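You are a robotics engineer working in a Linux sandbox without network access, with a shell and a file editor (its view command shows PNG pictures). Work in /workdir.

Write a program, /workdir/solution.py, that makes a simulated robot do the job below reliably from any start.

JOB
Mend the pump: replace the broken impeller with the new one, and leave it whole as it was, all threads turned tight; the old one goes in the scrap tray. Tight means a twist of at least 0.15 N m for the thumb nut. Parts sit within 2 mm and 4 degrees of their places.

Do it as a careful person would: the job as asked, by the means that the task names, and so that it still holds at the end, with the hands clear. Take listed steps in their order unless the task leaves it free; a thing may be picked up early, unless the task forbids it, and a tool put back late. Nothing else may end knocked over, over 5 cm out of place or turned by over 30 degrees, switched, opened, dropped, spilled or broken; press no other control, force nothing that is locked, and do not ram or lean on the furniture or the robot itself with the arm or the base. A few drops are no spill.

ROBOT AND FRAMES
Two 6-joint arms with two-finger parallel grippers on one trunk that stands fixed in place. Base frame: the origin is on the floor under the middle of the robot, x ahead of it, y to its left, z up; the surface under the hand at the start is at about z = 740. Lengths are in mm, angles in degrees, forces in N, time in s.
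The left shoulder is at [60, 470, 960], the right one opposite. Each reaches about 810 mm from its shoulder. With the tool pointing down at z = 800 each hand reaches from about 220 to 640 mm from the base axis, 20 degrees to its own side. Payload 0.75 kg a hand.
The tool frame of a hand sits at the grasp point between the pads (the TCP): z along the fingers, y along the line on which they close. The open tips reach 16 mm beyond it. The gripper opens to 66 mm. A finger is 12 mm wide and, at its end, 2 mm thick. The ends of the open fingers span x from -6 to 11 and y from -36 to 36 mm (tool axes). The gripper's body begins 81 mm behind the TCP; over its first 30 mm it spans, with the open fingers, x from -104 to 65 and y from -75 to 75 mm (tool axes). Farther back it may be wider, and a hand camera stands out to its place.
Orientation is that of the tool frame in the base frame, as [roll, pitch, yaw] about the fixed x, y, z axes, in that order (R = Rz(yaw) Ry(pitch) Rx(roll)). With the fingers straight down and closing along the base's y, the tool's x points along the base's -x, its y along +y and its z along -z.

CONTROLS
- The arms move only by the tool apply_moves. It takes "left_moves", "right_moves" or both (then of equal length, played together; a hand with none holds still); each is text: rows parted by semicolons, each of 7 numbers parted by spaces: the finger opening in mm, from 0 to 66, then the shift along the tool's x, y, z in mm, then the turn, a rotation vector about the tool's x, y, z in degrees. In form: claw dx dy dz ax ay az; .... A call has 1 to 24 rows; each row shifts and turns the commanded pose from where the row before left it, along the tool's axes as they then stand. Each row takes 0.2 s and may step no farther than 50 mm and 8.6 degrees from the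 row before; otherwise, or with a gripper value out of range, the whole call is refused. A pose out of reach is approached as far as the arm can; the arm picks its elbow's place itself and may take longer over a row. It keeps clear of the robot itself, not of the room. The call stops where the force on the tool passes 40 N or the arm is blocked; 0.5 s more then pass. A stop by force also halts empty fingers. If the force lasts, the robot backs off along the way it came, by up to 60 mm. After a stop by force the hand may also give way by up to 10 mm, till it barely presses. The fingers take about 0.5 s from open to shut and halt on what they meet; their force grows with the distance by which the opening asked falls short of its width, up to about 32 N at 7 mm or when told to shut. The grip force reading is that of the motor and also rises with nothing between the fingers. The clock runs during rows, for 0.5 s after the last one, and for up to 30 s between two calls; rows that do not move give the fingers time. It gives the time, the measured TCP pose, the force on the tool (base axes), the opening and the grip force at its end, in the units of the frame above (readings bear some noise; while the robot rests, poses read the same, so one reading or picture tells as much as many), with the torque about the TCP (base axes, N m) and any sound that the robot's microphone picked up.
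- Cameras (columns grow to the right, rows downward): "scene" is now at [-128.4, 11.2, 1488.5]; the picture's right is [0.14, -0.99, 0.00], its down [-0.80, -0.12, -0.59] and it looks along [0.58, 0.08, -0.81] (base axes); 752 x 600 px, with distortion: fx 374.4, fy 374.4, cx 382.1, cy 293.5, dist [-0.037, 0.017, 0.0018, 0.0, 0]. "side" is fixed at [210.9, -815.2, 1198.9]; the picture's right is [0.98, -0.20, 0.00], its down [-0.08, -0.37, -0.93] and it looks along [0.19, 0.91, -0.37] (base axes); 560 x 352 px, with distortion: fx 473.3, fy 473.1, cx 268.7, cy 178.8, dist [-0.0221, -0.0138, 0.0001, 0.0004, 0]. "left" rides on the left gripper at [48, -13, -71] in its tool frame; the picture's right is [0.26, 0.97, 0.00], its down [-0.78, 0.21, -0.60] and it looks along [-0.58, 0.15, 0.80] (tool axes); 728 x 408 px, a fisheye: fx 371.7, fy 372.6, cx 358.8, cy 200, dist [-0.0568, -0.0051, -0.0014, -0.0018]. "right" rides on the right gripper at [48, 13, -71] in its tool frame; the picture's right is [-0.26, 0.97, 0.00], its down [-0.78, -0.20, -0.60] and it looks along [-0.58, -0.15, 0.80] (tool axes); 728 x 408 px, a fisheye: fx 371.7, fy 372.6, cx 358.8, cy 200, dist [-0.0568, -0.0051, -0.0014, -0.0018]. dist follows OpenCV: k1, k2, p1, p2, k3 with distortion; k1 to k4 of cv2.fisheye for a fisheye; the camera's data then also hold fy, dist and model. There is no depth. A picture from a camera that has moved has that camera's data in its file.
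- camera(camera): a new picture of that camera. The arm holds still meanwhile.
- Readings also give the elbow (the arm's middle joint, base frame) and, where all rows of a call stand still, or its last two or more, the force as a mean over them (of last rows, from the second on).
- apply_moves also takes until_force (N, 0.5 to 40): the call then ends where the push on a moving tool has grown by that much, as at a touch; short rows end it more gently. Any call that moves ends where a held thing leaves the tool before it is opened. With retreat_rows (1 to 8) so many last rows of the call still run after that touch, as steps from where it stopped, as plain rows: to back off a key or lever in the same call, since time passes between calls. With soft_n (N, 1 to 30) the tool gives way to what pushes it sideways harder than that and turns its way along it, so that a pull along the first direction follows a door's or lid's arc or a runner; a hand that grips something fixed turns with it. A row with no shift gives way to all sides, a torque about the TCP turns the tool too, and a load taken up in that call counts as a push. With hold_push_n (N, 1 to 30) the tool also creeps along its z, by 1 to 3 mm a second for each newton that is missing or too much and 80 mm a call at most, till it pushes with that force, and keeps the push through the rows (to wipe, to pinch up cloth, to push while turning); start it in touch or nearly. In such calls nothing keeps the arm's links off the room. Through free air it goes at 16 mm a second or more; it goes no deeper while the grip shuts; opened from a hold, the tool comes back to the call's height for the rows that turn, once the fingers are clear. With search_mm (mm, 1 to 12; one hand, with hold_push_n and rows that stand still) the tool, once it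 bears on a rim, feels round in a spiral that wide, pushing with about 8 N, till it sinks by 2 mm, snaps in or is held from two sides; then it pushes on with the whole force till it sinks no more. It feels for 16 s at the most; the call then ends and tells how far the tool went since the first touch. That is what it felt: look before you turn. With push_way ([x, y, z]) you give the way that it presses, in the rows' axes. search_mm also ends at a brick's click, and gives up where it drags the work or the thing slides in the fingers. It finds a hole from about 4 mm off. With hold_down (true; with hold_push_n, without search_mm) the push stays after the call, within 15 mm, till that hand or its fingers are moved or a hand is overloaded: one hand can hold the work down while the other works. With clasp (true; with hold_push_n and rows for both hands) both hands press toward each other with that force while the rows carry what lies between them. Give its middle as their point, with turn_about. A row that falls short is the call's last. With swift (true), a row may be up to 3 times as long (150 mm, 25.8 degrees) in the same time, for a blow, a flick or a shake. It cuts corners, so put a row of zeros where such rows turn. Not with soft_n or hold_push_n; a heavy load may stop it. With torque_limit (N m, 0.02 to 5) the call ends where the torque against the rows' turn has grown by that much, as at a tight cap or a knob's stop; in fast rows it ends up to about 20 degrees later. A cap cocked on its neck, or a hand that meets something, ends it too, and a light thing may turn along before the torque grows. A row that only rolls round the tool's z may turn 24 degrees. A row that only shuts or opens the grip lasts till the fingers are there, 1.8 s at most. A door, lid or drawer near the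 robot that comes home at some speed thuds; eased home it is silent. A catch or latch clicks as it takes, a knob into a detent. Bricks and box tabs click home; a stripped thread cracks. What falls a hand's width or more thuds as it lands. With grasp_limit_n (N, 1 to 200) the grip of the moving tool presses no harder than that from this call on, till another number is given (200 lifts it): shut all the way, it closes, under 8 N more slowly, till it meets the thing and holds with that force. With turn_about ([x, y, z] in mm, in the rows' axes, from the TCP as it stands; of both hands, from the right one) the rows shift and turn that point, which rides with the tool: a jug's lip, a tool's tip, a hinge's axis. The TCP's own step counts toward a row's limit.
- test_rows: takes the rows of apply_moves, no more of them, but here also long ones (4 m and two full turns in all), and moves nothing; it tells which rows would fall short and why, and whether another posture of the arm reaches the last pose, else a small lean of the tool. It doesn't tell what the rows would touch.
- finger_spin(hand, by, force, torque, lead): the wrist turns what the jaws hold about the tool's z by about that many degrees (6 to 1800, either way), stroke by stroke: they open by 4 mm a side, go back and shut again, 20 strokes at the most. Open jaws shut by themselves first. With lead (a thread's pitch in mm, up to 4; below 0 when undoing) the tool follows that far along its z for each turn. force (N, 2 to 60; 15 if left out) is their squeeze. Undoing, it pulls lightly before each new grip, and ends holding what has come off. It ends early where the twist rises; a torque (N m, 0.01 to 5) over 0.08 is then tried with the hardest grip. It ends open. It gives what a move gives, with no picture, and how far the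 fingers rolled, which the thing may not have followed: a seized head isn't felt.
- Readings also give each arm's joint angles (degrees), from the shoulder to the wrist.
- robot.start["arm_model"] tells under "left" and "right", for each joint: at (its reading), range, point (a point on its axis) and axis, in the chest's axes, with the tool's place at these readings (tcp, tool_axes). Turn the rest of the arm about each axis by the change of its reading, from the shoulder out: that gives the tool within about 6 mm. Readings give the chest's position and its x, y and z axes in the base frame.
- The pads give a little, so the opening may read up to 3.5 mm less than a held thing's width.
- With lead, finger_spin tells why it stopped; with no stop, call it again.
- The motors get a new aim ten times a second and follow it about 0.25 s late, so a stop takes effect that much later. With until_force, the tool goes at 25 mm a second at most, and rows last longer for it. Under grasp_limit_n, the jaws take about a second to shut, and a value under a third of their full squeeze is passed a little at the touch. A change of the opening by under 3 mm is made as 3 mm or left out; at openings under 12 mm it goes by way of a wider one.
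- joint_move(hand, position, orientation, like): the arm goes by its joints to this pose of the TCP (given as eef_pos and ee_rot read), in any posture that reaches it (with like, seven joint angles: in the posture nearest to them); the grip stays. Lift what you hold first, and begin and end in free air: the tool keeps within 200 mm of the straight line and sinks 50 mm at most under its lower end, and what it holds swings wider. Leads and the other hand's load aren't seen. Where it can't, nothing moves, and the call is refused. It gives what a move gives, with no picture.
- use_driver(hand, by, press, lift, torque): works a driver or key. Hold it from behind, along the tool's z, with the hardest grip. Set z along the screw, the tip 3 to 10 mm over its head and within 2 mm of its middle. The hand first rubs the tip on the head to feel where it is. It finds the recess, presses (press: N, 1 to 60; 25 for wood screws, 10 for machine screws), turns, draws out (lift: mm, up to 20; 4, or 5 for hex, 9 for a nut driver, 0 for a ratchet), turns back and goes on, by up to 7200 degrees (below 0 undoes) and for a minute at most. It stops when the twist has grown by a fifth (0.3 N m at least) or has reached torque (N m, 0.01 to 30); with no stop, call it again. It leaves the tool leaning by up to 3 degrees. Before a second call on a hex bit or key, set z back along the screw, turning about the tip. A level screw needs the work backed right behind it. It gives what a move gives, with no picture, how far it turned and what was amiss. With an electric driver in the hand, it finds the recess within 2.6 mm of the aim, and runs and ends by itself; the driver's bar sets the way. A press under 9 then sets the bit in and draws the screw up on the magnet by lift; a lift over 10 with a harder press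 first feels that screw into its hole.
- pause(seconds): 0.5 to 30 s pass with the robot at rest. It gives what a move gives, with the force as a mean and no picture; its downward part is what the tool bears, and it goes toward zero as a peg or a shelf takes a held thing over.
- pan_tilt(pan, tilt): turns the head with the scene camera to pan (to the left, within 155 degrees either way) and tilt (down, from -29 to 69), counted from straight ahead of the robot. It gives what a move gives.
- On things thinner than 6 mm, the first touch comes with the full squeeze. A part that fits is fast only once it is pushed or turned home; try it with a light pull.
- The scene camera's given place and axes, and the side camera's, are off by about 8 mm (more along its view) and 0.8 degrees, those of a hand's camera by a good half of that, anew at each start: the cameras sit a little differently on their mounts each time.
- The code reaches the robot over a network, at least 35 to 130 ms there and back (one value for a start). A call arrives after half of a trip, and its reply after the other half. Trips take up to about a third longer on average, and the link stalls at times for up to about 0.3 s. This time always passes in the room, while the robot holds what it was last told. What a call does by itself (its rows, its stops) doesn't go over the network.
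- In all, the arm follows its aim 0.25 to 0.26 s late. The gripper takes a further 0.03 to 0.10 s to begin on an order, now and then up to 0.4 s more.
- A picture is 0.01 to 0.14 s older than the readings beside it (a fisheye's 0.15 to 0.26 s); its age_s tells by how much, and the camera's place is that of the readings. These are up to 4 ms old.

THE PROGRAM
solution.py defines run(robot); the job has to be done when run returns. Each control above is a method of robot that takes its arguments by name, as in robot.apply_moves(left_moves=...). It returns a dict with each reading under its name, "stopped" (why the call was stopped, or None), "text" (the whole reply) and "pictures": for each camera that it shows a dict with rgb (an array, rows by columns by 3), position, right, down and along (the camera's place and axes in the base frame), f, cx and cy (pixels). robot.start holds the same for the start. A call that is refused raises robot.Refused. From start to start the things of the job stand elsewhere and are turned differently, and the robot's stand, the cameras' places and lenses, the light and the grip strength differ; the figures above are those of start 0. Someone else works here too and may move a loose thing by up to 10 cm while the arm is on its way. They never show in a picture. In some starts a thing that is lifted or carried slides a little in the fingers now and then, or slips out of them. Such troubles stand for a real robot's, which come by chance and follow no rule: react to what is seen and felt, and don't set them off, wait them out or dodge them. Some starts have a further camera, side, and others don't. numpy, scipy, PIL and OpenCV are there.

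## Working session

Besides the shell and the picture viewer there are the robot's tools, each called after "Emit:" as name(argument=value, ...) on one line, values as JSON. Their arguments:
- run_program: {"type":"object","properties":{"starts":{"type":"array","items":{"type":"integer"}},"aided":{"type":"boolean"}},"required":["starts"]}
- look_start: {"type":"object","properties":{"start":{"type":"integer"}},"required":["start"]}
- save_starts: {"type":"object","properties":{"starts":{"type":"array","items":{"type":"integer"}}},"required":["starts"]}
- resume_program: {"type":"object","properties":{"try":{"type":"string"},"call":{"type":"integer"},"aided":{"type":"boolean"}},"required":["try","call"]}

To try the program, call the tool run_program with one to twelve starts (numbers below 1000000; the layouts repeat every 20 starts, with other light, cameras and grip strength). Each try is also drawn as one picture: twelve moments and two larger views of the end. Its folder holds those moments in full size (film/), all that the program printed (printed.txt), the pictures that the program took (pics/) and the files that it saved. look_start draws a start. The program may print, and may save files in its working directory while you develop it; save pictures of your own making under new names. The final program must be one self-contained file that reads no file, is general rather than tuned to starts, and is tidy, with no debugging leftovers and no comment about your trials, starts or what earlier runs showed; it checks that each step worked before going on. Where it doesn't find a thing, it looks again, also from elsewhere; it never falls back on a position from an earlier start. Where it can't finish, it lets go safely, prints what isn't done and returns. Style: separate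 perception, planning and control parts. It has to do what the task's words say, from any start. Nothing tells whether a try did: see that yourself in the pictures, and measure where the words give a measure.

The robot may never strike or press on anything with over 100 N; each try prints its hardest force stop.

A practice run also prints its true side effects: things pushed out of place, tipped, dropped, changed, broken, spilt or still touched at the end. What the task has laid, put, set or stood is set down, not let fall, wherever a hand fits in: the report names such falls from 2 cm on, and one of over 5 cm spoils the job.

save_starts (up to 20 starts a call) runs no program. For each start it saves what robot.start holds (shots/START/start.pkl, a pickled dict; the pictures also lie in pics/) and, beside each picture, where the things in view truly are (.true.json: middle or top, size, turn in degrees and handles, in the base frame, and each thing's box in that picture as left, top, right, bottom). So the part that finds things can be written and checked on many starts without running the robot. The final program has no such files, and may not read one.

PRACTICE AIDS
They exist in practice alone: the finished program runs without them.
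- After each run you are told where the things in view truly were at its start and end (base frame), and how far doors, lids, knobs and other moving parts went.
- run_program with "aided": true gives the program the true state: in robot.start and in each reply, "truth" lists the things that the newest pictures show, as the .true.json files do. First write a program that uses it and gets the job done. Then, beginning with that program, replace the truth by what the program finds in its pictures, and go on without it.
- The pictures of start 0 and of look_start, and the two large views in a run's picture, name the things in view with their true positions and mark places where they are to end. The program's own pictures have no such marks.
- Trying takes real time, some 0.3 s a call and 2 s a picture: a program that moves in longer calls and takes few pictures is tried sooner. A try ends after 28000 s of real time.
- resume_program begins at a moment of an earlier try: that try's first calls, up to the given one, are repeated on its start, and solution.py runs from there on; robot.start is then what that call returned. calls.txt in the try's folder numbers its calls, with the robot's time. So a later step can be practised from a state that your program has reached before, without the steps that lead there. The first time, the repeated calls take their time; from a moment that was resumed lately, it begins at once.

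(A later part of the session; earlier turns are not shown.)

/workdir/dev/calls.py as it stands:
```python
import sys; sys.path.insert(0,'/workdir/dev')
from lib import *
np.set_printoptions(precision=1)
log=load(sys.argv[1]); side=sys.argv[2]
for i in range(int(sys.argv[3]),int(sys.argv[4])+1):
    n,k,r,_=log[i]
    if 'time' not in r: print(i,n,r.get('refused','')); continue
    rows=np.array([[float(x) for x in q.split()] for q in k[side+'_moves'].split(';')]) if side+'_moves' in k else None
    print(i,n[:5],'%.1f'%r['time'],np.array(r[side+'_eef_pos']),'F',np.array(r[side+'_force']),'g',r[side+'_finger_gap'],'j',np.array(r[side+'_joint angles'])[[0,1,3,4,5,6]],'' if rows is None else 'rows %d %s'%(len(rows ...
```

```bash
cd /workdir; cut -c1-200 runs/046_start110/dev.txt | grep -vE "see_standing>|plan_sweep" | awk '$1>=500'; cat runs/046_start110/printed.txt | cut -c1-200
```

```text
 500  577    see_held> 0.35/51 d [ 3.1  5.  -1.4  7.8 -5.4 -0. ] (497.1 27.4 839.6 y-100.7 t6.7) true [501, 24, 857] y-113 t11
 500  577  recover ***** the thumb nut does not sit in the fingers
 502  581   set_down thumb nut (306.0 78.0 740.0 y0.0 t0.0)
 503  582    !! stopped in row 1 (left hand): the force on the tool passed its limit a
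 503  582  recover ***** the left arm stopped: stopped in row 1 (left hand): the force on the tool passed its limit at 40 N (the readings are from after the stop); the commanded pose is now the measur
 505  585   !! stopped in row 6 (left hand): the held thing left the tool; the comman
 505  585  recover ***** the left arm stopped: stopped in row 6 (left hand): the held thing left the tool; the commanded pose is now the measured one
 508  588   grip> p [501.9  34.6 921.8] F [ 11.5 -11.6   1.1] tw -0.07 gap 30.1
 512  592   grip> p [ 327.8 -397.8 1025. ] F [ 0.6  1.6 -3.4] tw 0.06 gap 65.9
 512  592   find_lost thumb nut
 516  595    sight_loose> True thumb nut at (500.4 24.2 818.0 y-100.2 t0.0) -> (517.4 34.6 818.0 y-100.2 t0.0) true [524, 28, 836] y-110 t0
 516  595  remove ===== thumb nut
 520  600   survey> pump (449.2 33.4 740.0 y-100.2 t0.0) board (451.4 246.0 740.0 y-90.1 t0.0) true [450, 240, 749] y-90 t0 tray (379.1 -172.6 740.0 y-58.9 t0.0) true [379, -179, 755] y-59 t0
 524  610   sight_loose> True thumb nut at (517.4 34.6 818.0 y-100.2 t0.0) -> (517.6 35.0 817.6 y-100.2 t0.0) true [524, 28, 836] y-110 t0
 524  610   take thumb nut left h-44 l18 c18.0 r0.0
 529  622    settle> n1 [-0.5 -1.2  1.4] reach 579
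 531  623    sight_loose> True thumb nut at (517.6 35.0 817.6 y-100.2 t0.0) -> (517.9 34.0 817.8 y-100.2 t0.0) true [524, 28, 836] y-110 t0
 534  632    settle> n1 [-0.2  0.1  1. ] reach 575
 536  634    grip> p [517.6  34.  847.5] F [ 5.4 -5.1  1.6] tw 0.12 gap 22.6
 540  638    see_held> 0.44/57 d [ 0.7  5.7  0.1 10.2 -4.   0.7] (512.8 41.7 836.4 y-99.9 t7.3) true [517, 36, 853] y-106 t9
 540  638   take> True p [508.3  41.9 866.3] F [-14.7  12.8 -18.2] tw 0.08 gap 23.0
 540  638   set_down thumb nut (306.0 78.0 740.0 y0.0 t0.0)
 541  643    !! stopped in row 2 (left hand): the held thing left the tool; the comman
 541  643  recover ***** the left arm stopped: stopped in row 2 (left hand): the held thing left the tool; the commanded pose is now the measured one
 544  646   grip> p [514.7  44.4 933.3] F [ 3.2 -3.1 -1.8] tw 0.07 gap 30.1
 548  651   grip> p [ 327.5 -397.4 1034. ] F [ 1.3  1.3 -0.6] tw 0.06 gap 65.9
 548  651   find_lost thumb nut
 552  654    sight_loose> True thumb nut at (500.4 24.2 818.0 y-100.2 t0.0) -> (475.8 0.8 817.0 y-100.2 t0.0) true [482, -7, 831] y-84 t0
 552  654  remove ===== thumb nut
 556  665   survey> pump (449.2 33.4 740.0 y-100.2 t0.0) board (451.3 245.9 740.0 y-90.1 t0.0) true [450, 240, 749] y-90 t0 tray (379.0 -172.6 740.0 y-59.2 t0.0) true [379, -179, 755] y-59 t0
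 560  677   sight_loose> True thumb nut at (475.8 0.8 817.0 y-100.2 t0.0) -> (475.8 0.1 816.0 y-100.2 t0.0) true [482, -7, 831] y-84 t0
 560  677   take thumb nut left h-49 l17 c19.3 r2.3
 565  689    settle> n1 [ 0.3 -0.   1.3] reach 578
 567  690    sight_loose> True thumb nut at (475.8 0.1 816.0 y-100.2 t0.0) -> (476.4 -1.3 815.0 y-100.2 t0.0) true [482, -7, 831] y-84 t0
 597  732  recover ***** the left hand does not get to its place
 600  734   grip> p [484.3   6.9 858.7] F [-4.2  5.5  0. ] tw -0.04 gap 46.1
 604  739   grip> p [ 326.3 -396.4 1043.7] F [ 2.4  1.1 -0.5] tw 0.07 gap 65.9
 604  739  remove ===== thumb nut
 608  744   survey> pump (449.2 33.4 740.0 y-100.2 t0.0) board (451.3 245.9 740.0 y-90.1 t0.0) true [450, 240, 749] y-90 t0 tray (379.0 -172.7 740.0 y-59.2 t0.0) true [379, -179, 755] y-59 t0
 612  754   sight_loose> True thumb nut at (476.4 -1.3 815.0 y-100.2 t0.0) -> (468.9 -0.0 814.6 y-100.2 t0.0) true [474, -4, 831] y-84 t0
 612  754   take thumb nut left h-69 l16 c20.8 r4.4
 618  770    settle> n1 [-2.2 -0.5 -1.3] reach 581
 620  771    sight_loose> True thumb nut at (468.9 -0.0 814.6 y-100.2 t0.0) -> (469.3 1.9 813.5 y-100.2 t0.0) true [474, -4, 831] y-84 t0
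 626  784    settle> n2 [ 0.2 -0.5 -0.8] reach 575
 628  787    grip> p [469.5   1.  843.8] F [ 1.7 -1.8  2.4] tw -0.11 gap 22.4
 632  791    see_held> 0.54/48 d [ 6.6  3.2 -2.2  4.4 -8.2 -0.1] (472.3 12.6 832.0 y-99.8 t6.1) true [477, 10, 850] y-81 t9
 632  791   take> True p [471.7  17.1 864.7] F [-13.3  16.  -17.5] tw -0.06 gap 22.6
 632  791   set_down thumb nut (306.0 78.0 740.0 y0.0 t0.0)
 634  794    !! stopped in row 2 (left hand): the force on the tool passed its limit a
 634  794  recover ***** the left arm stopped: stopped in row 2 (left hand): the force on the tool passed its limit at 40 N (the readings are from after the stop); the commanded pose is now the measur
 636  797   set_down thumb nut (306.0 78.0 740.0 y0.0 t0.0)
 638  799    !! stopped in row 1 (left hand): the force on the tool passed its limit a
 640  802  set_down thumb nut (306.0 78.0 740.0 y0.0 t0.0)
 641  803   !! stopped in row 1 (left hand): the force on the tool passed its limit a
 643  806  !! stopped in row 5 (left hand): the force on the tool passed its limit a
 645  808  !! stopped in row 6 (left hand): the force on the tool passed its limit a
 648  812  grip> p [447.   35.7 870. ] F [ 11.9 -13.8   0.1] tw -0.06 gap 30.1
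 652  817  grip> p [ 327.5 -398.6 1025. ] F [ 1.5  0.3 -1.3] tw 0.04 gap 46.1
 655  820  END ('pump motor', [470.0, 61.0, 784.0], -101.0, 0) ('pump cover', [481.0, 57.0, 835.0], -101.0, 0) ('new impeller', [460.0, 293.0, 757.0], -173.0, 0) ('thumb nut', [521.0, 51.0, 836.0], -1
Mishap: the thumb nut does not sit in the fingers.
Mishap: the left arm stopped: stopped in row 1 (left hand): the force on the tool passed its limit at 40 N (the readings are from after the stop); the commanded pose is now the measured one.
Mishap: the left arm stopped: stopped in row 6 (left hand): the held thing left the tool; the commanded pose is now the measured one.
Mishap: the left arm stopped: stopped in row 2 (left hand): the held thing left the tool; the commanded pose is now the measured one.
Mishap: the left hand does not get to its place.
Mishap: the left arm stopped: stopped in row 2 (left hand): the force on the tool passed its limit at 40 N (the readings are from after the stop); the commanded pose is now the measured one.
Mishap: the left arm stopped: stopped in row 1 (left hand): the force on the tool passed its limit at 40 N (the readings are from after the stop); the commanded pose is now the measured one.
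Mishap: the left arm stopped: stopped in row 1 (left hand): the force on the tool passed its limit at 40 N (the readings are from after the stop); the commanded pose is now the measured one.
Mishap: the left arm stopped: stopped in row 5 (left hand): the force on the tool passed its limit at 40 N (the readings are from after the stop); the commanded pose is now the measured one.
Mishap: the left arm stopped: stopped in row 6 (left hand): the force on the tool passed its limit at 40 N (the readings are from after the stop); the commanded pose is now the measured one.
```

View /workdir/runs/046_start110/film.png

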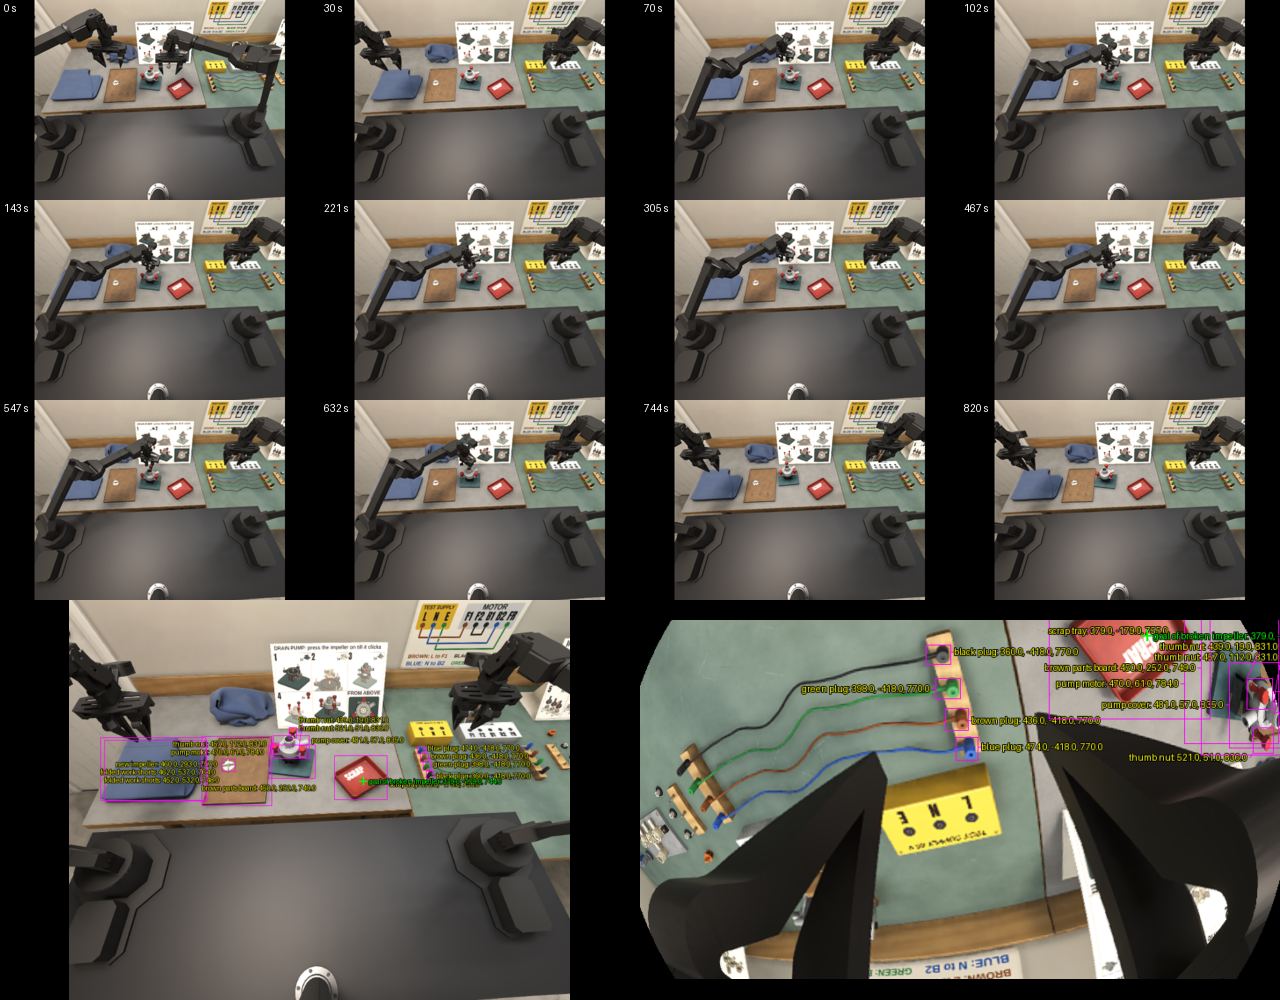

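```bash
cd /workdir; cut -c1-200 runs/046_start110/dev.txt | grep -vE "see_standing>|plan_sweep" | awk '$1>=440 && $1<=500'; python3 dev/calls.py 046_start110 left 486 506 | cut -c1-220; grep -n "THREAD\|STEADY_STRETCH\|EASY_STRETCH\|FULL_STRETCH" src/*.py | head -20
```

```text
 441  507   stroke> -55 undone 2032 p [498.8  23.7 846. ] F [-3.9  2.9  0. ] tw 0.22 gap 23.5
 443  510   stroke> -55 undone 2087 p [498.7  23.2 844.5] F [ 4.5 -6.8  2.3] tw 0.17 gap 23.2
 447  516   settle> n1 [-0.2 -0.1 -0.3] reach 574
 449  517   see_pump> 0.85/124 d [-0.2 -0.   0.1 -0.   0.   0. ] (448.8 33.8 740.1 y-100.3 t0.1) true [454, 28, 784] y-100 t0
 449  517   sight_mounted> thumb nut [-0.1 -0.3  4.3  0.1  0.2  0. ] true [505, 19, 835] y43 t0
 452  520   settle> n1 [0.1 0.3 0.6] reach 570
 455  524   stroke> -55 undone 2140 p [498.8  24.3 849.2] F [-3.7  4.6  1.7] tw 0.28 gap 23.7
 457  528   stroke> -55 undone 2193 p [496.3  23.8 845.2] F [-3.9  3.9 -1. ] tw 0.23 gap 23.4
 461  533   settle> n1 [-0.1  0.4  0.2] reach 574
 463  534   see_pump> 0.92/122 d [-0.3 -0.1 -0.2 -0.   0.1  0.1] (448.8 33.9 739.8 y-100.3 t0.1) true [454, 28, 784] y-100 t0
 463  534   sight_mounted> thumb nut [-0.1 -0.3  4.4  0.  -0.1 -0. ] true [505, 19, 835] y141 t0
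 466  538   settle> n1 [ 0.5 -0.2 -0.3] reach 570
 469  541   stroke> -55 undone 2247 p [498.7  23.6 845.9] F [-2.6  2.3  0. ] tw 0.29 gap 23.4
 471  545   stroke> -55 undone 2300 p [498.3  23.8 845.6] F [ 0.8 -2.4 -0.2] tw 0.26 gap 23.4
 473  547   take thumb nut left h-45 l16 c16.0 r0.0
 476  551    see_pump> 0.78/109 d [-0.2  0.7  0.1  0.   0.1  0.3] (449.6 33.7 740.1 y-100.0 t0.1) true [454, 28, 784] y-100 t0
 485  562    settle> n3 [ 0.   0.5 -1.5] reach 580
 487  563    see_pump> 0.81/161 d [-0.3  0.4  0.2  0.1  0.2 -0.1] (449.6 33.7 740.2 y-100.2 t0.2) true [454, 28, 784] y-100 t0
 487  563    sight_mounted> thumb nut [-0.3 -0.2  4.5  0.1 -0.2 -0. ] true [505, 19, 836] y-116 t0
 493  570    settle> n2 [0.5 0.4 1.1] reach 577
 495  572    grip> p [499.9  24.3 848.8] F [ 6.8 -7.5  6. ] tw 0.03 gap 22.6
 500  577    see_held> 0.35/51 d [ 3.1  5.  -1.4  7.8 -5.4 -0. ] (497.1 27.4 839.6 y-100.7 t6.7) true [501, 24, 857] y-113 t11
 500  577  recover ***** the thumb nut does not sit in the fingers
486 pause 562.7 [502.1  16.9 878.7] F [ 2.3 -2.4  2.7] g 36.3 j [45.5 52.1 43.3  0.7 66.8  3.4]   
487 camera 
488 apply 564.5 [534.3  50.3 903. ] F [ 4.5 -3.9 -0.4] g 36.3 j [42.2 51.4 40.1 -2.2 70.6  0.4] rows 5 [-16.6  46.8 -36.1  -4.2  -1.6   1.8]  
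489 joint 565.3 [502.9  17.6 883.5] F [ 2.2 -3.1  1.5] g 36.3 j [45.4 51.7 43.2  0.9 67.1  3.3]   
490 joint 566.1 [503.   17.4 863.7] F [-0.1 -0.4  2.6] g 36.3 j [45.4 52.4 45.8  0.9 63.6  3.4]   
491 apply 567.9 [532.6  50.1 896.5] F [-0.3 -0.2 -3.1] g 36.3 j [42.2 51.8 40.4 -2.1 70.4  0.5] rows 6 [-22.1  45.  -52.8  -4.1  -1.3   1.8]  
492 joint 568.7 [502.7  17.5 881.2] F [ 1.9 -3.1  1.9] g 36.3 j [45.3 52.1 42.8  1.2 67.4  3.1]   
493 joint 569.6 [502.8  17.1 862.4] F [ 0.4 -1.1  2.7] g 36.3 j [45.3 52.7 45.3  1.2 64.   3.2]   
494 apply 570.3 [503.   17.  861.3] F [ 0.  -0.5  0.4] g 36.3 j [45.3 52.8 45.4  1.2 63.9  3.2] rows 1 [-3.3  1.5 -5.5  0.  -0.6  0.1]  
495 apply 571.9 [501.8  16.5 860.9] F [ 6.8 -7.5  6. ] g 22.6 j [45.4 52.8 45.3  1.2 64.1  3.3] rows 2 [0. 0. 0. 0. 0. 0.]  
496 apply 573.6 [498.5  18.3 865.1] F [-13.4  11.1 -12.7] g 22.6 j [45.5 52.7 44.6  1.1 66.   3.3] rows 6 [-10.9  -2.  -23.5   0.   -1.2   0.2]  
497 apply 575.2 [495.8  20.3 869.6] F [-12.3  11.4 -16.2] g 22.7 j [45.6 52.6 43.6  1.1 68.2  3.3] rows 5 [ -4.2   0.1 -13.4  -0.   -0.    0. ]  
498 apply 576.4 [494.6  22.  884.3] F [ -3.7   1.8 -16.9] g 23.2 j [45.6 52.5 40.8  1.  72.1  3.3] rows 2 [ -5.6  -0.8 -18.2   0.    0.    0.1]  
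499 pause 577.4 [495.1  21.4 884.2] F [  1.8  -2.8 -15. ] g 23.4 j [45.6 52.6 40.9  1.  71.7  3.3]   
500 camera 
501 pause 579.5 [495.5  21.3 884. ] F [  1.4  -2.6 -14.5] g 23.2 j [45.6 52.6 40.9  1.  71.6  3.3]   
502 apply 580.7 [491.7  24.9 889.4] F [ -3.6   2.8 -13.6] g 23.5 j [45.6 53.4 37.8  1.  76.1  3.3] rows 3 [11.  -1.2  3.3 -0.4  4.1  0.3]  
503 apply 581.8 [492.9  24.9 888.4] F [-7.2  9.  -6.1] g 23.4 j [45.6 53.1 38.8  0.6 75.   3.3] rows 1 [ -0.8   0.4 -25.7   0.1  -1.4  -0.1]  stopped in row 1 (left hand): 
504 pause 582.9 [493.3  24.9 888.2] F [-7.   7.9 -5.7] g 23.4 j [45.6 53.1 38.7  0.6 75.   3.3]   
505 apply 584.6 [500.   28.1 930.4] F [-11.7  12.3  -2.3] g 0.0 j [44.9 50.9 35.4  0.6 78.1  3.3] rows 6 [-18.7   2.4 -55.5   0.1  -4.1  -0.2]  stopped in row 6 (left hand): 
506 pause 585.7 [500.2  28.2 930. ] F [-11.1  11.5  -1.9] g 0.0 j [44.9 50.9 35.3  0.6 78.1  3.3]   
src/20_shapes.py:17:LEAD, THREAD = 0.8, 2200.0
src/40_plan.py:6:STEADY_STRETCH, EASY_STRETCH, FULL_STRETCH = 570.0, 580.0, 590.0  # from the shoulder to the wrist
src/40_plan.py:58:        return np.clip(self.undone, 0, THREAD) * LEAD / 360
src/40_plan.py:107:        part.mounted, part.undone = True, THREAD * (part in self.nuts)
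src/40_plan.py:190:        if stretch(arm, leaned) <= FULL_STRETCH:
src/40_plan.py:212:        if stretch(arm, tool) <= STEADY_STRETCH:
src/40_plan.py:251:        strain = [abs(joints[3]) - 65, 20 - joints[4], abs(joints[5]) - 130, stretch(arm, tool) - FULL_STRETCH]
src/40_plan.py:263:def possible_holds(bench, arm, part, frame, least_lean=0.0, headings=None, rise=0.0, reach=EASY_STRETCH):
src/40_plan.py:306:    farthest = EASY_STRETCH - 6 + HAND * np.sin(np.radians(lean))
src/40_plan.py:358:        yield judge.rated(Hold(arm, heading, lean), tool, max(0, stretch(arm, raised(tool, 45)) - STEADY_STRETCH))
src/60_skills.py:267:                reaches = not part.fallen and stretch(part.arm, hand_at(bench, part, goal)) < FULL_STRETCH + 4
src/60_skills.py:330:    def handiest(self, part, reach=EASY_STRETCH):
src/60_skills.py:379:        arm.roll(angle, 0, rate, LEAD * (0 < nut.undone < THREAD), grasp_limit_n=squeeze)
src/60_skills.py:389:        hold = self.handiest(nut, STEADY_STRETCH)
src/60_skills.py:400:        hold, twists = self.handiest(nut, STEADY_STRETCH), []
src/70_job.py:35:        for angle in THREAD + np.array([60, 600, 1300, 2400]):
```

```bash
cd /workdir; cat src/40_plan.py | sed -n 1,330p
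```

```text
# ======================================================================================================
# Planning: what lies where, how to hold a part, and where to lay it aside
# ======================================================================================================

PINCH = np.array([1.0, 0.0, 10.0])  # where the pads hold a part, in the tool's frame
STEADY_STRETCH, EASY_STRETCH, FULL_STRETCH = 570.0, 580.0, 590.0  # from the shoulder to the wrist
BACK_LEAN = -30.0  # the farthest that the hand leans back
STROKE_OPENING = 33.0  # the fingers' gap while they roll back round a nut
TRUNK = 190.0  # the radius that is kept free round the robot
RELAY_COST = 10.0  # the cost of a hold above which a way by a spot on the table is weighed
UNEASY, UNSAFE = 10.0, 30.0  # the risks above which other holds are sought, and a hold is refused


class Part:
    """A loose part: how it is gripped, where it belongs on the pump, and where it is.

    Pinch is the height of the grip over its foot, and the slants are the hand's headings at which the fingers fit.
    At the height of the mouth the foot meets its stud or shaft, and at that of the rest it comes to lie by itself.
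    It looks the same after a turn by the period (0: by any angle), and nearly so after a turn by one of the twins.
    """

    def __init__(self, name, shape, seat, *, pinch, width, opening, squeeze, radius, mouth, rest, period,
                 twins=(), slants=None):
        self.name, self.shape, self.seat = name, shape, seat
        self.pinch, self.width, self.opening, self.squeeze, self.slants = pinch, width, opening, squeeze, slants
        self.radius, self.mouth, self.rest, self.period, self.twins = radius, mouth, rest, period, twins
        self.height = max(solid[4] for solid in shape.solids)
        self.hover = resting(seat, mouth + 5)
        self.mounted, self.lost, self.fell = True, False, False
        self.frame = None
        self.arm = self.held = None
        self.undone = 0.0

    def fills(self, gap):
        return abs(gap - self.width) < 3.5

    def grip_point(self, frame):
        """Where the fingers meet the part. On its head it is taken higher up, so that they clear the table."""
        return carry(frame, (self.pinch - 5 * (tilt_of(frame) > 135)) * UP)

    @property
    def loose(self):
        return not self.mounted and self.arm is None and self.frame is not None

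    @property
    def fallen(self):
        """Whether it is a nut that lies on its side or head, or is held as such a one was found."""
        return self.shape is NUT and (abs(lean_of(self)) > 38 if self.arm else self.loose and tilt_of(self.frame) > 45)

    @property
    def slid(self):
        """Whether it has slid far down between the fingers."""
        return self.pinch - carry(inv(self.held), PINCH)[2] < -4.5

    @property
    def rise(self):
        """How far a nut stands above its seat, going by the turns that it was given."""
        return np.clip(self.undone, 0, THREAD) * LEAD / 360

    @property
    def yaws(self):
        return np.arange(0, self.period, 12) if self.period else (0,)

    def doubt(self, sideways, height, tilt, yaw):
        return doubt_of(sideways, height, tilt, yaw if self.period else 0.01)


class Bench:
    """What is known of the things on the table."""

    def __init__(self):
        self.nuts = [Part("thumb nut", NUT, shift(*stud + NUT_SEAT * UP), pinch=31.5, width=23.0, opening=36,
                          squeeze=24, radius=12, mouth=88, rest=78, period=0) for stud in STUDS]
        self.cover = Part("cover", COVER, shift(0, 0, FLANGE), pinch=47, width=33.5, opening=54, squeeze=200,
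                          radius=66, mouth=88, rest=FLANGE, period=360, twins=(-130, -115, 115, 130))
        impeller = partial(Part, seat=shift(0, 0, IMPELLER_SEAT), squeeze=200, radius=24, mouth=84, rest=72.5)
        self.old = impeller("broken impeller", OLD_IMPELLER, pinch=21, width=12.5, opening=30, period=360,
                            slants=[slant for slant in range(0, 360, 15) if slant % 90])
        self.new = impeller("new impeller", NEW_IMPELLER, pinch=10, width=45, opening=58, period=90,
                            slants=range(0, 360, 90))
        self.new.mounted = False
        self.parts = self.nuts + [self.cover, self.old, self.new]
        self.pump = self.board = self.tray = self.room = None

    def load_of(self, arm):
        return next((part for part in self.parts if part.arm is arm), None)

    def pump_shape(self, unsure=None, without=False):
        """The pump as it now looks. An unsure nut only hides things; on request the part is left out."""
        shape = BASE if self.cover.mounted else MOTOR
        for part in self.nuts + [self.cover] if self.cover.mounted else (self.old, self.new):
            if part.mounted and not (without and part is unsure):
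                shape = shape.plus(part.shape, part.seat, edges=part is not unsure or part not in self.nuts)
            elif part in self.nuts and not part.mounted:
                shape = shape.plus(STUD, part.seat)
        return shape

    def taken(self, frame, part):
        """Whether another part of this kind is known to be at this place."""
        alike = [other for other in self.parts if other is not part and other.radius == part.radius]
        return any((other.mounted or other.loose) and apart(frame, self.place_of(other)) < 15 for other in alike)

    def note_mounted(self, part, frame):
        """Notes that the part has come to rest on its studs or shaft."""
        if part in (self.old, self.new):
            part.seat = upright(0, 0, IMPELLER_SEAT, bearing((inv(self.pump) @ frame)[:, 0]))
        part.mounted, part.undone = True, THREAD * (part in self.nuts)

    def obstacles(self, but):
        shape = Shape().plus(MOTOR, self.pump, edges=False).plus(BOARD, self.board, edges=False)
        for part in self.parts:
            if part is not but and (part.mounted or part.loose):
                shape = shape.plus(part.shape, self.place_of(part), edges=False)
        return shape

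    def place_of(self, part):
        return self.pump @ part.seat if part.mounted else part.frame

    def top(self):
        """The height of the tallest thing on the table. A part that was lost counts as being where it was lost."""
        pump = TABLE + (FLANGE + self.cover.height if self.cover.mounted else IMPELLER_SEAT + self.old.height)
        return max([pump] + [part.frame[2, 3] + part.height for part in self.parts if part.loose])

    def level(self, point):
        """The height of the surface at this point."""
        surfaces = (self.board, 105, 150, BOARD_FLOOR), (self.tray, 75, 60, TRAY_FLOOR), (self.pump, 75, 65, PLATE_TOP)
        return TABLE + max(z * (outside(frame, point, x, y) < 0) for frame, x, y, z in surfaces)

    def spot_at(self, point):
        return shift(point[0], point[1], self.level(point))

    def spots_near(self, frame, part, radius):
        """The place of a part, set on the level of each surface within the radius, unless it is up on the pump."""
        if frame[2, 3] > TABLE + FLANGE - 5:
            return [standing(frame, frame[2, 3])]
        point = carry(frame, part.height / 2 * UP)
        levels = {self.level(point + polar(far, angle)) for far in (0, radius + 12) for angle in range(0, 360, 45)}
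        return [shift(point[0], point[1], level) for level in levels]

    def margin(self, points):
        """How far the points lie within the open part of the table, which the board marks out."""
        x, y = carry(inv(self.board), points).T[:2]
        return np.min([100 + x, 600 - x, 160 + y, 175 - y], axis=0)

    def headroom(self, points):
        """How far the points stay above the tray's rim and what stands round the open part of the table."""
        x, y = carry(inv(self.board), points).T[:2]
        rim = np.abs(outside(self.tray, points, 75, 60)) < 6
        heights = np.max([36 * rim, 44 * (x < -150), 76 * (x > 620), 1.4 * (y - 180)], axis=0)
        return (points[:, 2] - TABLE - heights).min()

    def crowding(self, part, points, taken):
        """By how much the part, stood at each point, would lack room to its neighbours and to edges."""
        on_board = carry(inv(self.board), points)
        gaps = [np.abs(outside(self.board, points, 102, 147)) - 10, outside(self.tray, points, 75, 60) - 12,
                outside(self.pump, points, 75, 65) - 6, self.margin(points)]
        gaps += [norm((on_board - peg)[:, :2], axis=1) - 13 for peg in BOARD_PEGS]
        for other, frame in [(other, other.frame) for other in self.parts if other.loose and other is not part] + taken:
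            elbow_room = 12 if self.cover in (part, other) else 34
            gaps.append(norm(points[:, :2] - frame[:2, 3], axis=1) - other.radius - elbow_room)
        return np.maximum(0, part.radius - np.min(gaps, axis=0))


def outside(frame, points, half_x, half_y):
    """How far the points lie outside an oblong; inside it, the value is negative."""
    return (np.abs(carry(inv(frame), points)[..., :2]) - (half_x, half_y)).max(-1)


def grasp(point, heading, lean):
    return pose(tool_axes(heading, lean), point) @ shift(*-PINCH)


def stretch(arm, tool):
    return norm(carry(tool, (0, 0, -HAND)) - arm.shoulder)


def lean_for(arm, point, heading, reach):
    """The least lean of the hand that brings the point within reach."""
    leans = np.radians(np.arange(46))[:, None]
    wrists = point + (HAND + PINCH[2]) * (np.cos(leans) * UP - np.sin(leans) * polar(1, heading))
    reached = norm(wrists - arm.shoulder, axis=1) <= reach
    return float(reached.argmax()) if reached.any() else 90.0


def within_reach(arm, tool):
    """The pose, leaned farther if the arm would be overstretched."""
    across = polar(1, bearing(tool[:3, 3] - arm.shoulder) - 90)
    for lean in range(40):
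        leaned = pose(turn(lean * across) @ tool[:3, :3], tool[:3, 3])
        if stretch(arm, leaned) <= FULL_STRETCH:
            break
    return leaned


def lean_of(part):
    """By how much the hand leans forward while the part in it is upright."""
    return np.degrees(np.arctan2(-part.held[0, 2], -part.held[2, 2]))


def hand_for(part, frame, heading=None):
    """The hand's pose that brings the held part to the frame; with a heading, the part is turned to suit it."""
    if heading is not None:
        frame = frame @ pose(about_z(heading - heading_of(frame @ inv(part.held))))
    return frame @ inv(part.held)


def viewpoint(arm, point, depth, swing=0.0):
    """A pose from which the hand's camera has the point in clear view, about this far beyond the fingers."""
    heading = bearing(point - arm.shoulder) + swing
    for lean in range(0, 40, 2):
        tool = pose(tool_axes(heading, lean), point) @ shift(0.36 * (depth - 60), 0, -depth)
        if stretch(arm, tool) <= STEADY_STRETCH:
            break
    return tool


def hand_points(gap, fineness=7):
    """Points on the outside of the fingers, the gripper's body and its camera."""
    body = [(x, y, -81) for x in np.linspace(-104, 65, 9) for y in np.linspace(-75, 75, 8)]
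    camera = [(x, y, -54) for x in (45, 68) for y in np.linspace(-38, 38, 6)]
    return np.vstack([web(hull, fineness) for hull in finger_hulls(gap)] + [body, np.add(body, (0, 0, -30)), camera])


class Hold:
    """A way for an arm to hold a part: the hand's heading and lean, the risk of that, and its cost in all."""

    def __init__(self, arm, heading, lean):
        self.arm, self.heading, self.lean = arm, heading, lean
        self.risk = self.cost = 0.0

    def tool(self, part, frame):
        """The hand's pose on the part, tilted along with one that is propped on an edge.

        A flat grip is made with the middle of the pads, a round one near the hand's axis.
        """
        level = standing(frame, frame[2, 3]) if 7 < tilt_of(frame) < 45 else frame
        tool = grasp(part.grip_point(level), self.heading, self.lean) @ shift(-2 * bool(part.slants), 0, 0)
        return frame @ inv(level) @ tool


class Judge:
    """Rates poses of the open hand round a part."""

    def __init__(self, bench, part, fineness=7):
        self.bench, self.obstacles, self.hand = bench, bench.obstacles(part), hand_points(part.opening, fineness)

    def risk(self, arm, tool):
        """How near the pose comes to the arm's limits and to obstacles."""
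        joints, outline = backward(tool, arm.shoulder), carry(tool, self.hand)
        clearance = min(self.obstacles.clearance(outline), norm(outline[:, :2], axis=1).min() - TRUNK)
        strain = [abs(joints[3]) - 65, 20 - joints[4], abs(joints[5]) - 130, stretch(arm, tool) - FULL_STRETCH]
        closeness = [0.5 * (12 - clearance), 4 * (3 - clearance), -3 * self.bench.headroom(outline)]
        return np.maximum(0, strain + closeness).sum()

    def rated(self, hold, tool, surcharge):
        """The hold with its risk and cost. A pose like one at which a pick has failed costs more."""
        failures = sum(norm(step_of(inv(tool) @ other) / (8, 8, 8, 25, 25, 25)) < 1 for other in hold.arm.failures)
        hold.risk = self.risk(hold.arm, tool)
        hold.cost = hold.risk + surcharge + 15 * failures
        return hold


def possible_holds(bench, arm, part, frame, least_lean=0.0, headings=None, rise=0.0, reach=EASY_STRETCH):
    """For each heading, the hold of the part at the frame that also allows lifting it by the rise."""
    point, judge = part.grip_point(frame), Judge(bench, part)
    azimuth = bearing(point - arm.shoulder)
    for heading in azimuth + np.arange(-90, 91, 10) if headings is None else headings:
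        hold = Hold(arm, heading, max(least_lean, lean_for(arm, point + rise * UP, heading, reach)))
        yield judge.rated(hold, hold.tool(part, frame), hold.lean + 0.02 * abs(wrap(heading - azimuth)))


def cheapest(holds):
    return min(holds, key=lambda hold: hold.cost)


def plan_hold(*where, **how):
    return cheapest(possible_holds(*where, **how))


def plan_transfer(bench, arm, part, source, goal):
    """The hold in which to take the part, so that the same grip can bring it to the goal."""
    yaw, holds = bearing(source[:, 0]), []
    if part is bench.cover and goal[2, 3] > TABLE + FLANGE:
        for offset in range(0, 360, 15):
            there = plan_hold(bench, arm, part, goal, headings=[bearing(goal[:, 0]) + offset])
            holds.append(plan_hold(bench, arm, part, source, there.lean, [yaw + offset]))
            holds[-1].cost += there.cost - there.lean
        return cheapest(holds)
    least_lean, headings = plan_hold(bench, arm, part, goal).lean, yaw + np.array(part.slants) if part.slants else None
    for more_lean in (0, 12, 24):
        holds.append(plan_hold(bench, arm, part, source, least_lean + more_lean, headings, 20))
        holds[-1].cost += plan_hold(bench, arm, part, goal, holds[-1].lean).cost - holds[-1].lean
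        if holds[-1].risk < UNEASY:
            break
    return cheapest(holds)


def rate_spots(bench, part, arms, lean, taken=()):
    """Points all over the table, and how poor a place each is to stand the part for these arms at this lean."""
    points = GRID[::2, ::2].reshape(-1, 3)
    from_pump = norm(points - bench.pump[:3, 3], axis=1)
    costs = 3 * bench.crowding(part, points, list(taken)) + 0.005 * from_pump
    costs += 0.5 * np.maximum(0, (150 if part in bench.nuts else 115) - from_pump)
    costs += 14 * np.maximum(0, 1 - bench.room[::2, ::2].ravel() / (part.radius + 12)) ** 2
    costs += 0.6 * np.maximum(0, TRUNK + 105 - norm(points[:, :2], axis=1))
    farthest = EASY_STRETCH - 6 + HAND * np.sin(np.radians(lean))
    for arm in arms:
        radius = norm(points[:, :2] - arm.shoulder[:2], axis=1)
        costs += np.maximum(0, radius - farthest) + 0.2 * np.maximum(0, 280 + 9 * lean - radius)
    return points, costs


def plan_spot(bench, *what, **how):
    """The best free place to stand a part, and how poor a place it is."""
    points, costs = rate_spots(bench, *what, **how)
    return bench.spot_at(points[costs.argmin()]), costs.min()


def hand_at(bench, part, goal):
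    """The hand's pose that brings the held part to the goal. Only the cover has to be turned right on the pump."""
    if part is bench.cover and goal[2, 3] > TABLE + FLANGE:
        return hand_for(part, goal)
    holds = possible_holds(bench, part.arm, part, goal, lean_of(part))
    return hand_for(part, goal, min(holds, key=lambda hold: hold.cost + 4 * hold.lean).heading)


def plan_route(bench, arms, part, goal):
    """How to take the part for the goal, and a spot on which to take it anew if that is easier than going direct."""
    def easiest(start, end):
        return cheapest(plan_transfer(bench, arm, part, start, end) for arm in arms)
```

```bash
cd /workdir; cat dev/calls.py; cat dev/turns.py; cat dev/trace.py | head -80; sed -n 330,421p src/40_plan.py
```

```text
import sys; sys.path.insert(0,'/workdir/dev')
from lib import *
np.set_printoptions(precision=1)
log=load(sys.argv[1]); side=sys.argv[2]
for i in range(int(sys.argv[3]),int(sys.argv[4])+1):
    n,k,r,_=log[i]
    if 'time' not in r: print(i,n,r.get('refused','')); continue
    rows=np.array([[float(x) for x in q.split()] for q in k[side+'_moves'].split(';')]) if side+'_moves' in k else None
    print(i,n[:5],'%.1f'%r['time'],np.array(r[side+'_eef_pos']),'F',np.array(r[side+'_force']),'g',r[side+'_finger_gap'],'j',np.array(r[side+'_joint angles'])[[0,1,3,4,5,6]],'' if rows is None else 'rows %d %s'%(len(rows),rows[:,1:].sum(0)),[l[:50] for l in r['text'].split('\n') if 'heard' in l] or '',(r['stopped'] or '')[:30])
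"""True turn of each nut (relative to the pump) from the first look after it was let go on its stud to the end."""
import sys,glob,pickle,re,numpy as np
wrap=lambda a:(a+180)%360-180
for d in sorted(glob.glob('/workdir/runs/'+sys.argv[1]+'_start*')):
    log=pickle.load(open(d+'/log.pkl','rb')); L=open(d+'/dev.txt').read().split('\n'); out=[]; on=False; marks=[]
    for l in L:
        w=l.split()
        if len(w)<3 or not w[0].isdigit(): continue
        if w[2]=='dock': on='nut' in l; lean=w[-1]
        if on and w[2]=='let_go': p=[float(x) for x in re.search(r'\[(.*?)\]',l).group(1).split()]; marks.append((int(w[0]),p,lean)); on=False
    cams=[(i,e[2].get('truth',[])) for i,e in enumerate(log) if e[0]=='camera']
    def rel(T,p):
        n=[t for t in T if t['name']=='thumb nut' and 'centre' in t and np.hypot(t['centre'][0]-p[0],t['centre'][1]-p[1])<25]; m=[t for t in T if t['name'] in('pump motor','pump cover') and 'centre' in t]
        return (n[0]['yaw']-m[0]['yaw'],n[0]['centre'][2]) if n and m else None
    for i,p,lean in marks:
        r=[x for x in (rel(T,p) for k,T in cams if k>i) if x]
        out.append('l%s z%.1f->%.1f turn %+4.0f'%(lean,r[0][1],r[-1][1],wrap(r[0][0]-r[-1][0]-2160)))
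    print(d[-7:],' | '.join(out))
import pickle as _pk, traceback as _tb, time as _time, types as _types
np.set_printoptions(precision=1, suppress=True, linewidth=200)
_T = _types.SimpleNamespace(out=None, robot=None, depth=0, fits=[], job=None, hook=None)
def say(*a):
    r = _T.robot
    print('%4d %4.0f' % (len(r.log) - 1, r.now), ' ' * _T.depth, *[('%.2f' % x if isinstance(x, float) else x) for x in a], file=_T.out, flush=True)
class _Log:
    def __init__(s, robot):
        s._r = robot; s.start = robot.start; s.Refused = robot.Refused; s.now = 0; s.truth = robot.start.get('truth', [])
        s.log = [('start', {}, s._slim(robot.start), None)]
    def _slim(s, r):
        o = {k: v for k, v in r.items() if k != 'pictures'}
        o['pictures'] = {c: {k: v for k, v in p.items() if k != 'rgb'} for c, p in r.get('pictures', {}).items()}
        return o
    def __getattr__(s, name):
        f = getattr(s._r, name)
        def g(**kw):
            try: r = f(**kw)
            except s.Refused as e:
                s.log.append((name, kw, {'refused': str(e), 'pictures': {}}, None)); say('REFUSED', e); raise
            s.log.append((name, kw, s._slim(r), None)); s.now = r.get('time', s.now)
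            if name == 'camera': s.truth = r.get('truth', [])
            odd = [l for l in r.get('text', '').split('\n') if 'heard' in l or 'out of reach' in l]
            if r.get('stopped') or odd: say('!!', str(r.get('stopped'))[:70], *[o[:90] for o in odd])
            return r
        return g
def _true(name, near=None):
    c = [t for t in _T.robot.truth if t['name'].endswith(name) and 'centre' in t]
    if not c: return ''
    t = min(c, key=lambda t: norm(np.array(t['centre'])[:2] - near[:2, 3]) if near is not None else 0)
    return 'true %s y%.0f t%.0f' % ([round(x) for x in t['centre']], t['yaw'], t.get('tilt', 0))
def _f(F): return 'None' if F is None else '(%.1f %.1f %.1f y%.1f t%.1f)' % (*F[:3, 3], bearing(F[:, 0]), tilt_of(F))
def _wrap(owner, name, before=None, after=None):
    get, put = (owner.__getitem__, owner.__setitem__) if isinstance(owner, dict) else (lambda n: getattr(owner, n), lambda n, v: setattr(owner, n, v))
    f = get(name)
    def g(*a, **k):
        if before: say(name, *before(*a, **k)); _T.depth += 1
        n = len(_T.robot.log)
        try: r = f(*a, **k)
        finally:
            if before: _T.depth -= 1
        _T.calls = len(_T.robot.log) - n
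        if after: say(name + '>', *after(r, *a, **k))
        return r
    put(name, g)
def _fit(tag):
    def after(r, view, shape, expected, *a):
        if isinstance(shape, Part):
            expected = expected @ shape.held if tag == 'held' else expected; name = shape.name; shape = shape.shape
        else: name = 'motor'
        if _T.hook: _T.hook(tag, view, shape, expected, r)
        return '%.2f/%d' % (r.share, r.count), 'd', step_of(inv(expected) @ r.frame), _f(r.frame), _true(name, r.frame)
    return after
def _hold(h): return '%s h%.0f l%.0f c%.1f r%.1f' % (h.arm.side, h.heading, h.lean, h.cost, h.risk)
def _arm(a): return 'p', carry(a.tool, PINCH), 'F', np.array(a.reply[a.side + '_force']), 'tw %.2f gap %.1f' % (a.twist, a.gap)
def instrument():
    G = globals()
    _wrap(G, 'see_pump', after=_fit('pump')); _wrap(G, 'see_held', after=_fit('held')); _wrap(G, 'see_standing', after=_fit('standing'))
    _wrap(G, 'find_fingers', after=lambda r, v, t, g: ('%.2f/%d' % (r.share, r.count), step_of(inv(t) @ r.frame)))
    _wrap(G, 'plan_sweep', after=lambda r, *a: (np.array(r),))
    _wrap(Calibration, 'forget_pump', after=lambda *a: ())
    _wrap(Arm, 'settle', after=lambda r, a, t, point=PINCH, *x, **k: ('n%d' % (_T.calls // 3), carry(a.tool, point) - carry(t, point), 'reach %.0f' % stretch(a, t)))
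    _wrap(Arm, 'grip', after=lambda r, a, *x, **k: _arm(a))
    _wrap(Eyes, 'survey', after=lambda r, j: ('pump', _f(j.bench.pump), 'board', _f(j.bench.board), _true('board'), 'tray', _f(j.bench.tray), _true('tray')))
    _wrap(Eyes, 'calibrate', lambda j, a: (a.side,), lambda r, j, a: (a.offsets, _f(j.bench.pump)))
    _wrap(Eyes, 'align_head', after=lambda r, j: (j.slip,))
    _wrap(Eyes, 'sight_mounted', after=lambda r, j, a, p: (p.name, r[1], _true(p.name, r[0])))
    _wrap(Eyes, 'sight_tray', after=lambda r, j, a: (r, _f(j.bench.tray), _true('tray')))
    for n in ('search','find_lost'): _wrap(Eyes, n, lambda j, p: (p.name,))
    _wrap(Eyes, 'find_pump', lambda j: (), lambda r, j: (_f(j.bench.pump), _true('motor')))
    _wrap(Eyes, 'sight_loose', after=lambda r, j, a, p, e, rad: (r, p.name, 'at', _f(e), '->', _f(p.frame), _true(p.name, e)))
    _wrap(Hands, 'take', lambda j, p, h: (p.name, _hold(h)), lambda r, j, p, h: (r, *_arm(h.arm)))
    _wrap(Hands, 'set_down', lambda j, p, s, **k: (p.name, _f(s)))
    _wrap(Hands, 'let_go', lambda j, p: _arm(p.arm))
    _wrap(Hands, 'dock', lambda j, p: (p.name, 'lean %.0f' % lean_of(p)))
    _wrap(Hands, 'sight_both', after=lambda r, j, p: (step_of(inv(p.hover) @ r[1]),))
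    _wrap(Hands, 'height_of', after=lambda r, j, p: (r, *_arm(p.arm)))
    _wrap(Hands, 'press_home', lambda j, p: ()); _wrap(Arm, 'press', after=lambda r, a, f: (r, *_arm(a)))
    _wrap(Hands, 'stroke', after=lambda r, j, n, a, s, ang, *k: ('%.0f undone %.0f' % (ang, n.undone), *_arm(a)))
    _wrap(Hands, 'try_twist', after=lambda r, j, n, h, m: (float(r), 'lean %.0f' % h.lean, *_arm(h.arm)))
        return cheapest(plan_transfer(bench, arm, part, start, end) for arm in arms)

    direct = easiest(bench.place_of(part), goal)
    routes = [(direct.cost, direct, None)]
    for lean in (0, 6, 12, 18, 24) if direct.cost > RELAY_COST else ():
        spot, poorness = plan_spot(bench, part, arms, lean)
        first, second = easiest(bench.place_of(part), spot), easiest(spot, goal)
        routes.append((max(second.cost + 0.25 * first.cost, 0.6 * first.cost) + poorness + 4, first, spot))
    return min(routes, key=lambda route: route[0])[1:]


def plan_removal(bench, arms, part):
    """The hold in which to take a nut or the cover off, and where to stand it. Nuts leave room for the cover."""
    taken = [] if part is bench.cover else [(bench.cover, plan_removal(bench, arms, bench.cover)[1])]
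    options = []
    for arm in arms:
        for least_lean in (0, 5, 10, 15):
            hold = plan_hold(bench, arm, part, bench.pump @ part.hover, least_lean)
            spot, poorness = plan_spot(bench, part, [arm], hold.lean, taken)
            options.append((hold.cost + poorness, hold, spot))
    return min(options, key=lambda option: option[0])[1:]


def leaned_holds(bench, arm, nut, point, headings, lean):
    """For each heading, the hold at this lean on a fallen nut whose knob is at the point."""
    judge = Judge(bench, nut, 3)
    for heading in headings:
        tool = grasp(point, heading, lean)
        yield judge.rated(Hold(arm, heading, lean), tool, max(0, stretch(arm, raised(tool, 45)) - STEADY_STRETCH))


def plan_fallen_hold(bench, arms, nut):
    """The hold across the knob of a fallen nut: leaned back if there is room for that, and else as there is room."""
    point, knob = nut.grip_point(nut.frame), bearing(nut.frame[:, 2])
    headings = np.arange(0, 360, 15) if tilt_of(nut.frame) > 135 else np.array([knob])
    holds = [hold for arm in arms for hold in leaned_holds(bench, arm, nut, point, headings, BACK_LEAN)]
    if cheapest(holds).cost > UNEASY:
        holds += [hold for arm in arms for lean in (0, -12, 12, -24, 24, 36)
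                  for hold in leaned_holds(bench, arm, nut, point, np.r_[headings, headings + 180], lean)]
    return min(holds, key=lambda hold: hold.cost + 0.2 * abs(hold.lean))


def plan_righting(bench, nut):
    """How to leave a fallen nut that is held: upright if the hand can lean so far, else on its side, else on its head.

    A nut that is left lying is so placed that the hand has room to lean back when it takes it anew.
    """
    upright_lean = lean_of(nut)
    for tilt, tolerance, most in ((0, 8, 48), (81, 35, 42), (180, 90, 42)):
        needed = upright_lean - tilt * np.sign(upright_lean)
        lean = np.clip(needed, BACK_LEAN, most)
        if abs(needed - lean) < tolerance:
            break
    stances = [(180 * (upright_lean < 0), lean, 12), (0, BACK_LEAN, 12)] if tilt else [(0, lean, nut.pinch)]
    points, costs = rate_spots(bench, nut, [nut.arm], 0)
    options, headings = [], np.arange(0, 360, 20)
    for k in np.argsort(costs)[:1500:25]:
        spot = bench.spot_at(points[k])
        holds = [leaned_holds(bench, nut.arm, nut, carry(spot, z * UP), headings + about, by)
                 for about, by, z in stances]
        options += [(costs[k] + sum(hold.cost for hold in each), spot, each[0].heading) for each in zip(*holds)]
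    _, spot, heading = min(options, key=lambda option: option[0])
    frame = grasp(spot[:3, 3], heading, lean) @ nut.held
    return raised(frame, spot[2, 3] - carry(frame, np.vstack(NUT.hulls()))[:, 2].min())


def plan_scrap_spot(bench, arms):
    """The middle of the tray, or a nearer place on its floor if that is a long reach."""
    points = [carry(bench.tray, (x, y, TRAY_FLOOR)) for x in (0, -30, 30) for y in (0, -15, 15)]
    return shift(*min(points, key=lambda point: max(560, min(norm((point - arm.shoulder)[:2]) for arm in arms))))


def in_tray(bench, frame):
    return outside(bench.tray, frame[:3, 3], 75, 60) < -10


def plan_sweep(bench, nut, arm, tool):
    """The angles of the last joint between which the fingers clear the pump and still sit well on the nut."""
    obstacles, hand = bench.obstacles(nut), hand_points(STROKE_OPENING)
    middle, margin = arm.joints_for(tool)[5], np.interp(stretch(arm, tool), (550, 570), (4, 5.5))
    ends = []
    for way in (-5, 5):
        roll = 0
        while abs(middle + roll + way) < 163:
            rolled = tool @ pose(about_z(roll + way))
            if abs(roll) >= 20 and (obstacles.clearance(carry(rolled, hand)) < margin or abs(rolled[2, 1]) > 0.22):
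                break
            roll += way
        ends.append(middle + roll)
    return ends
```

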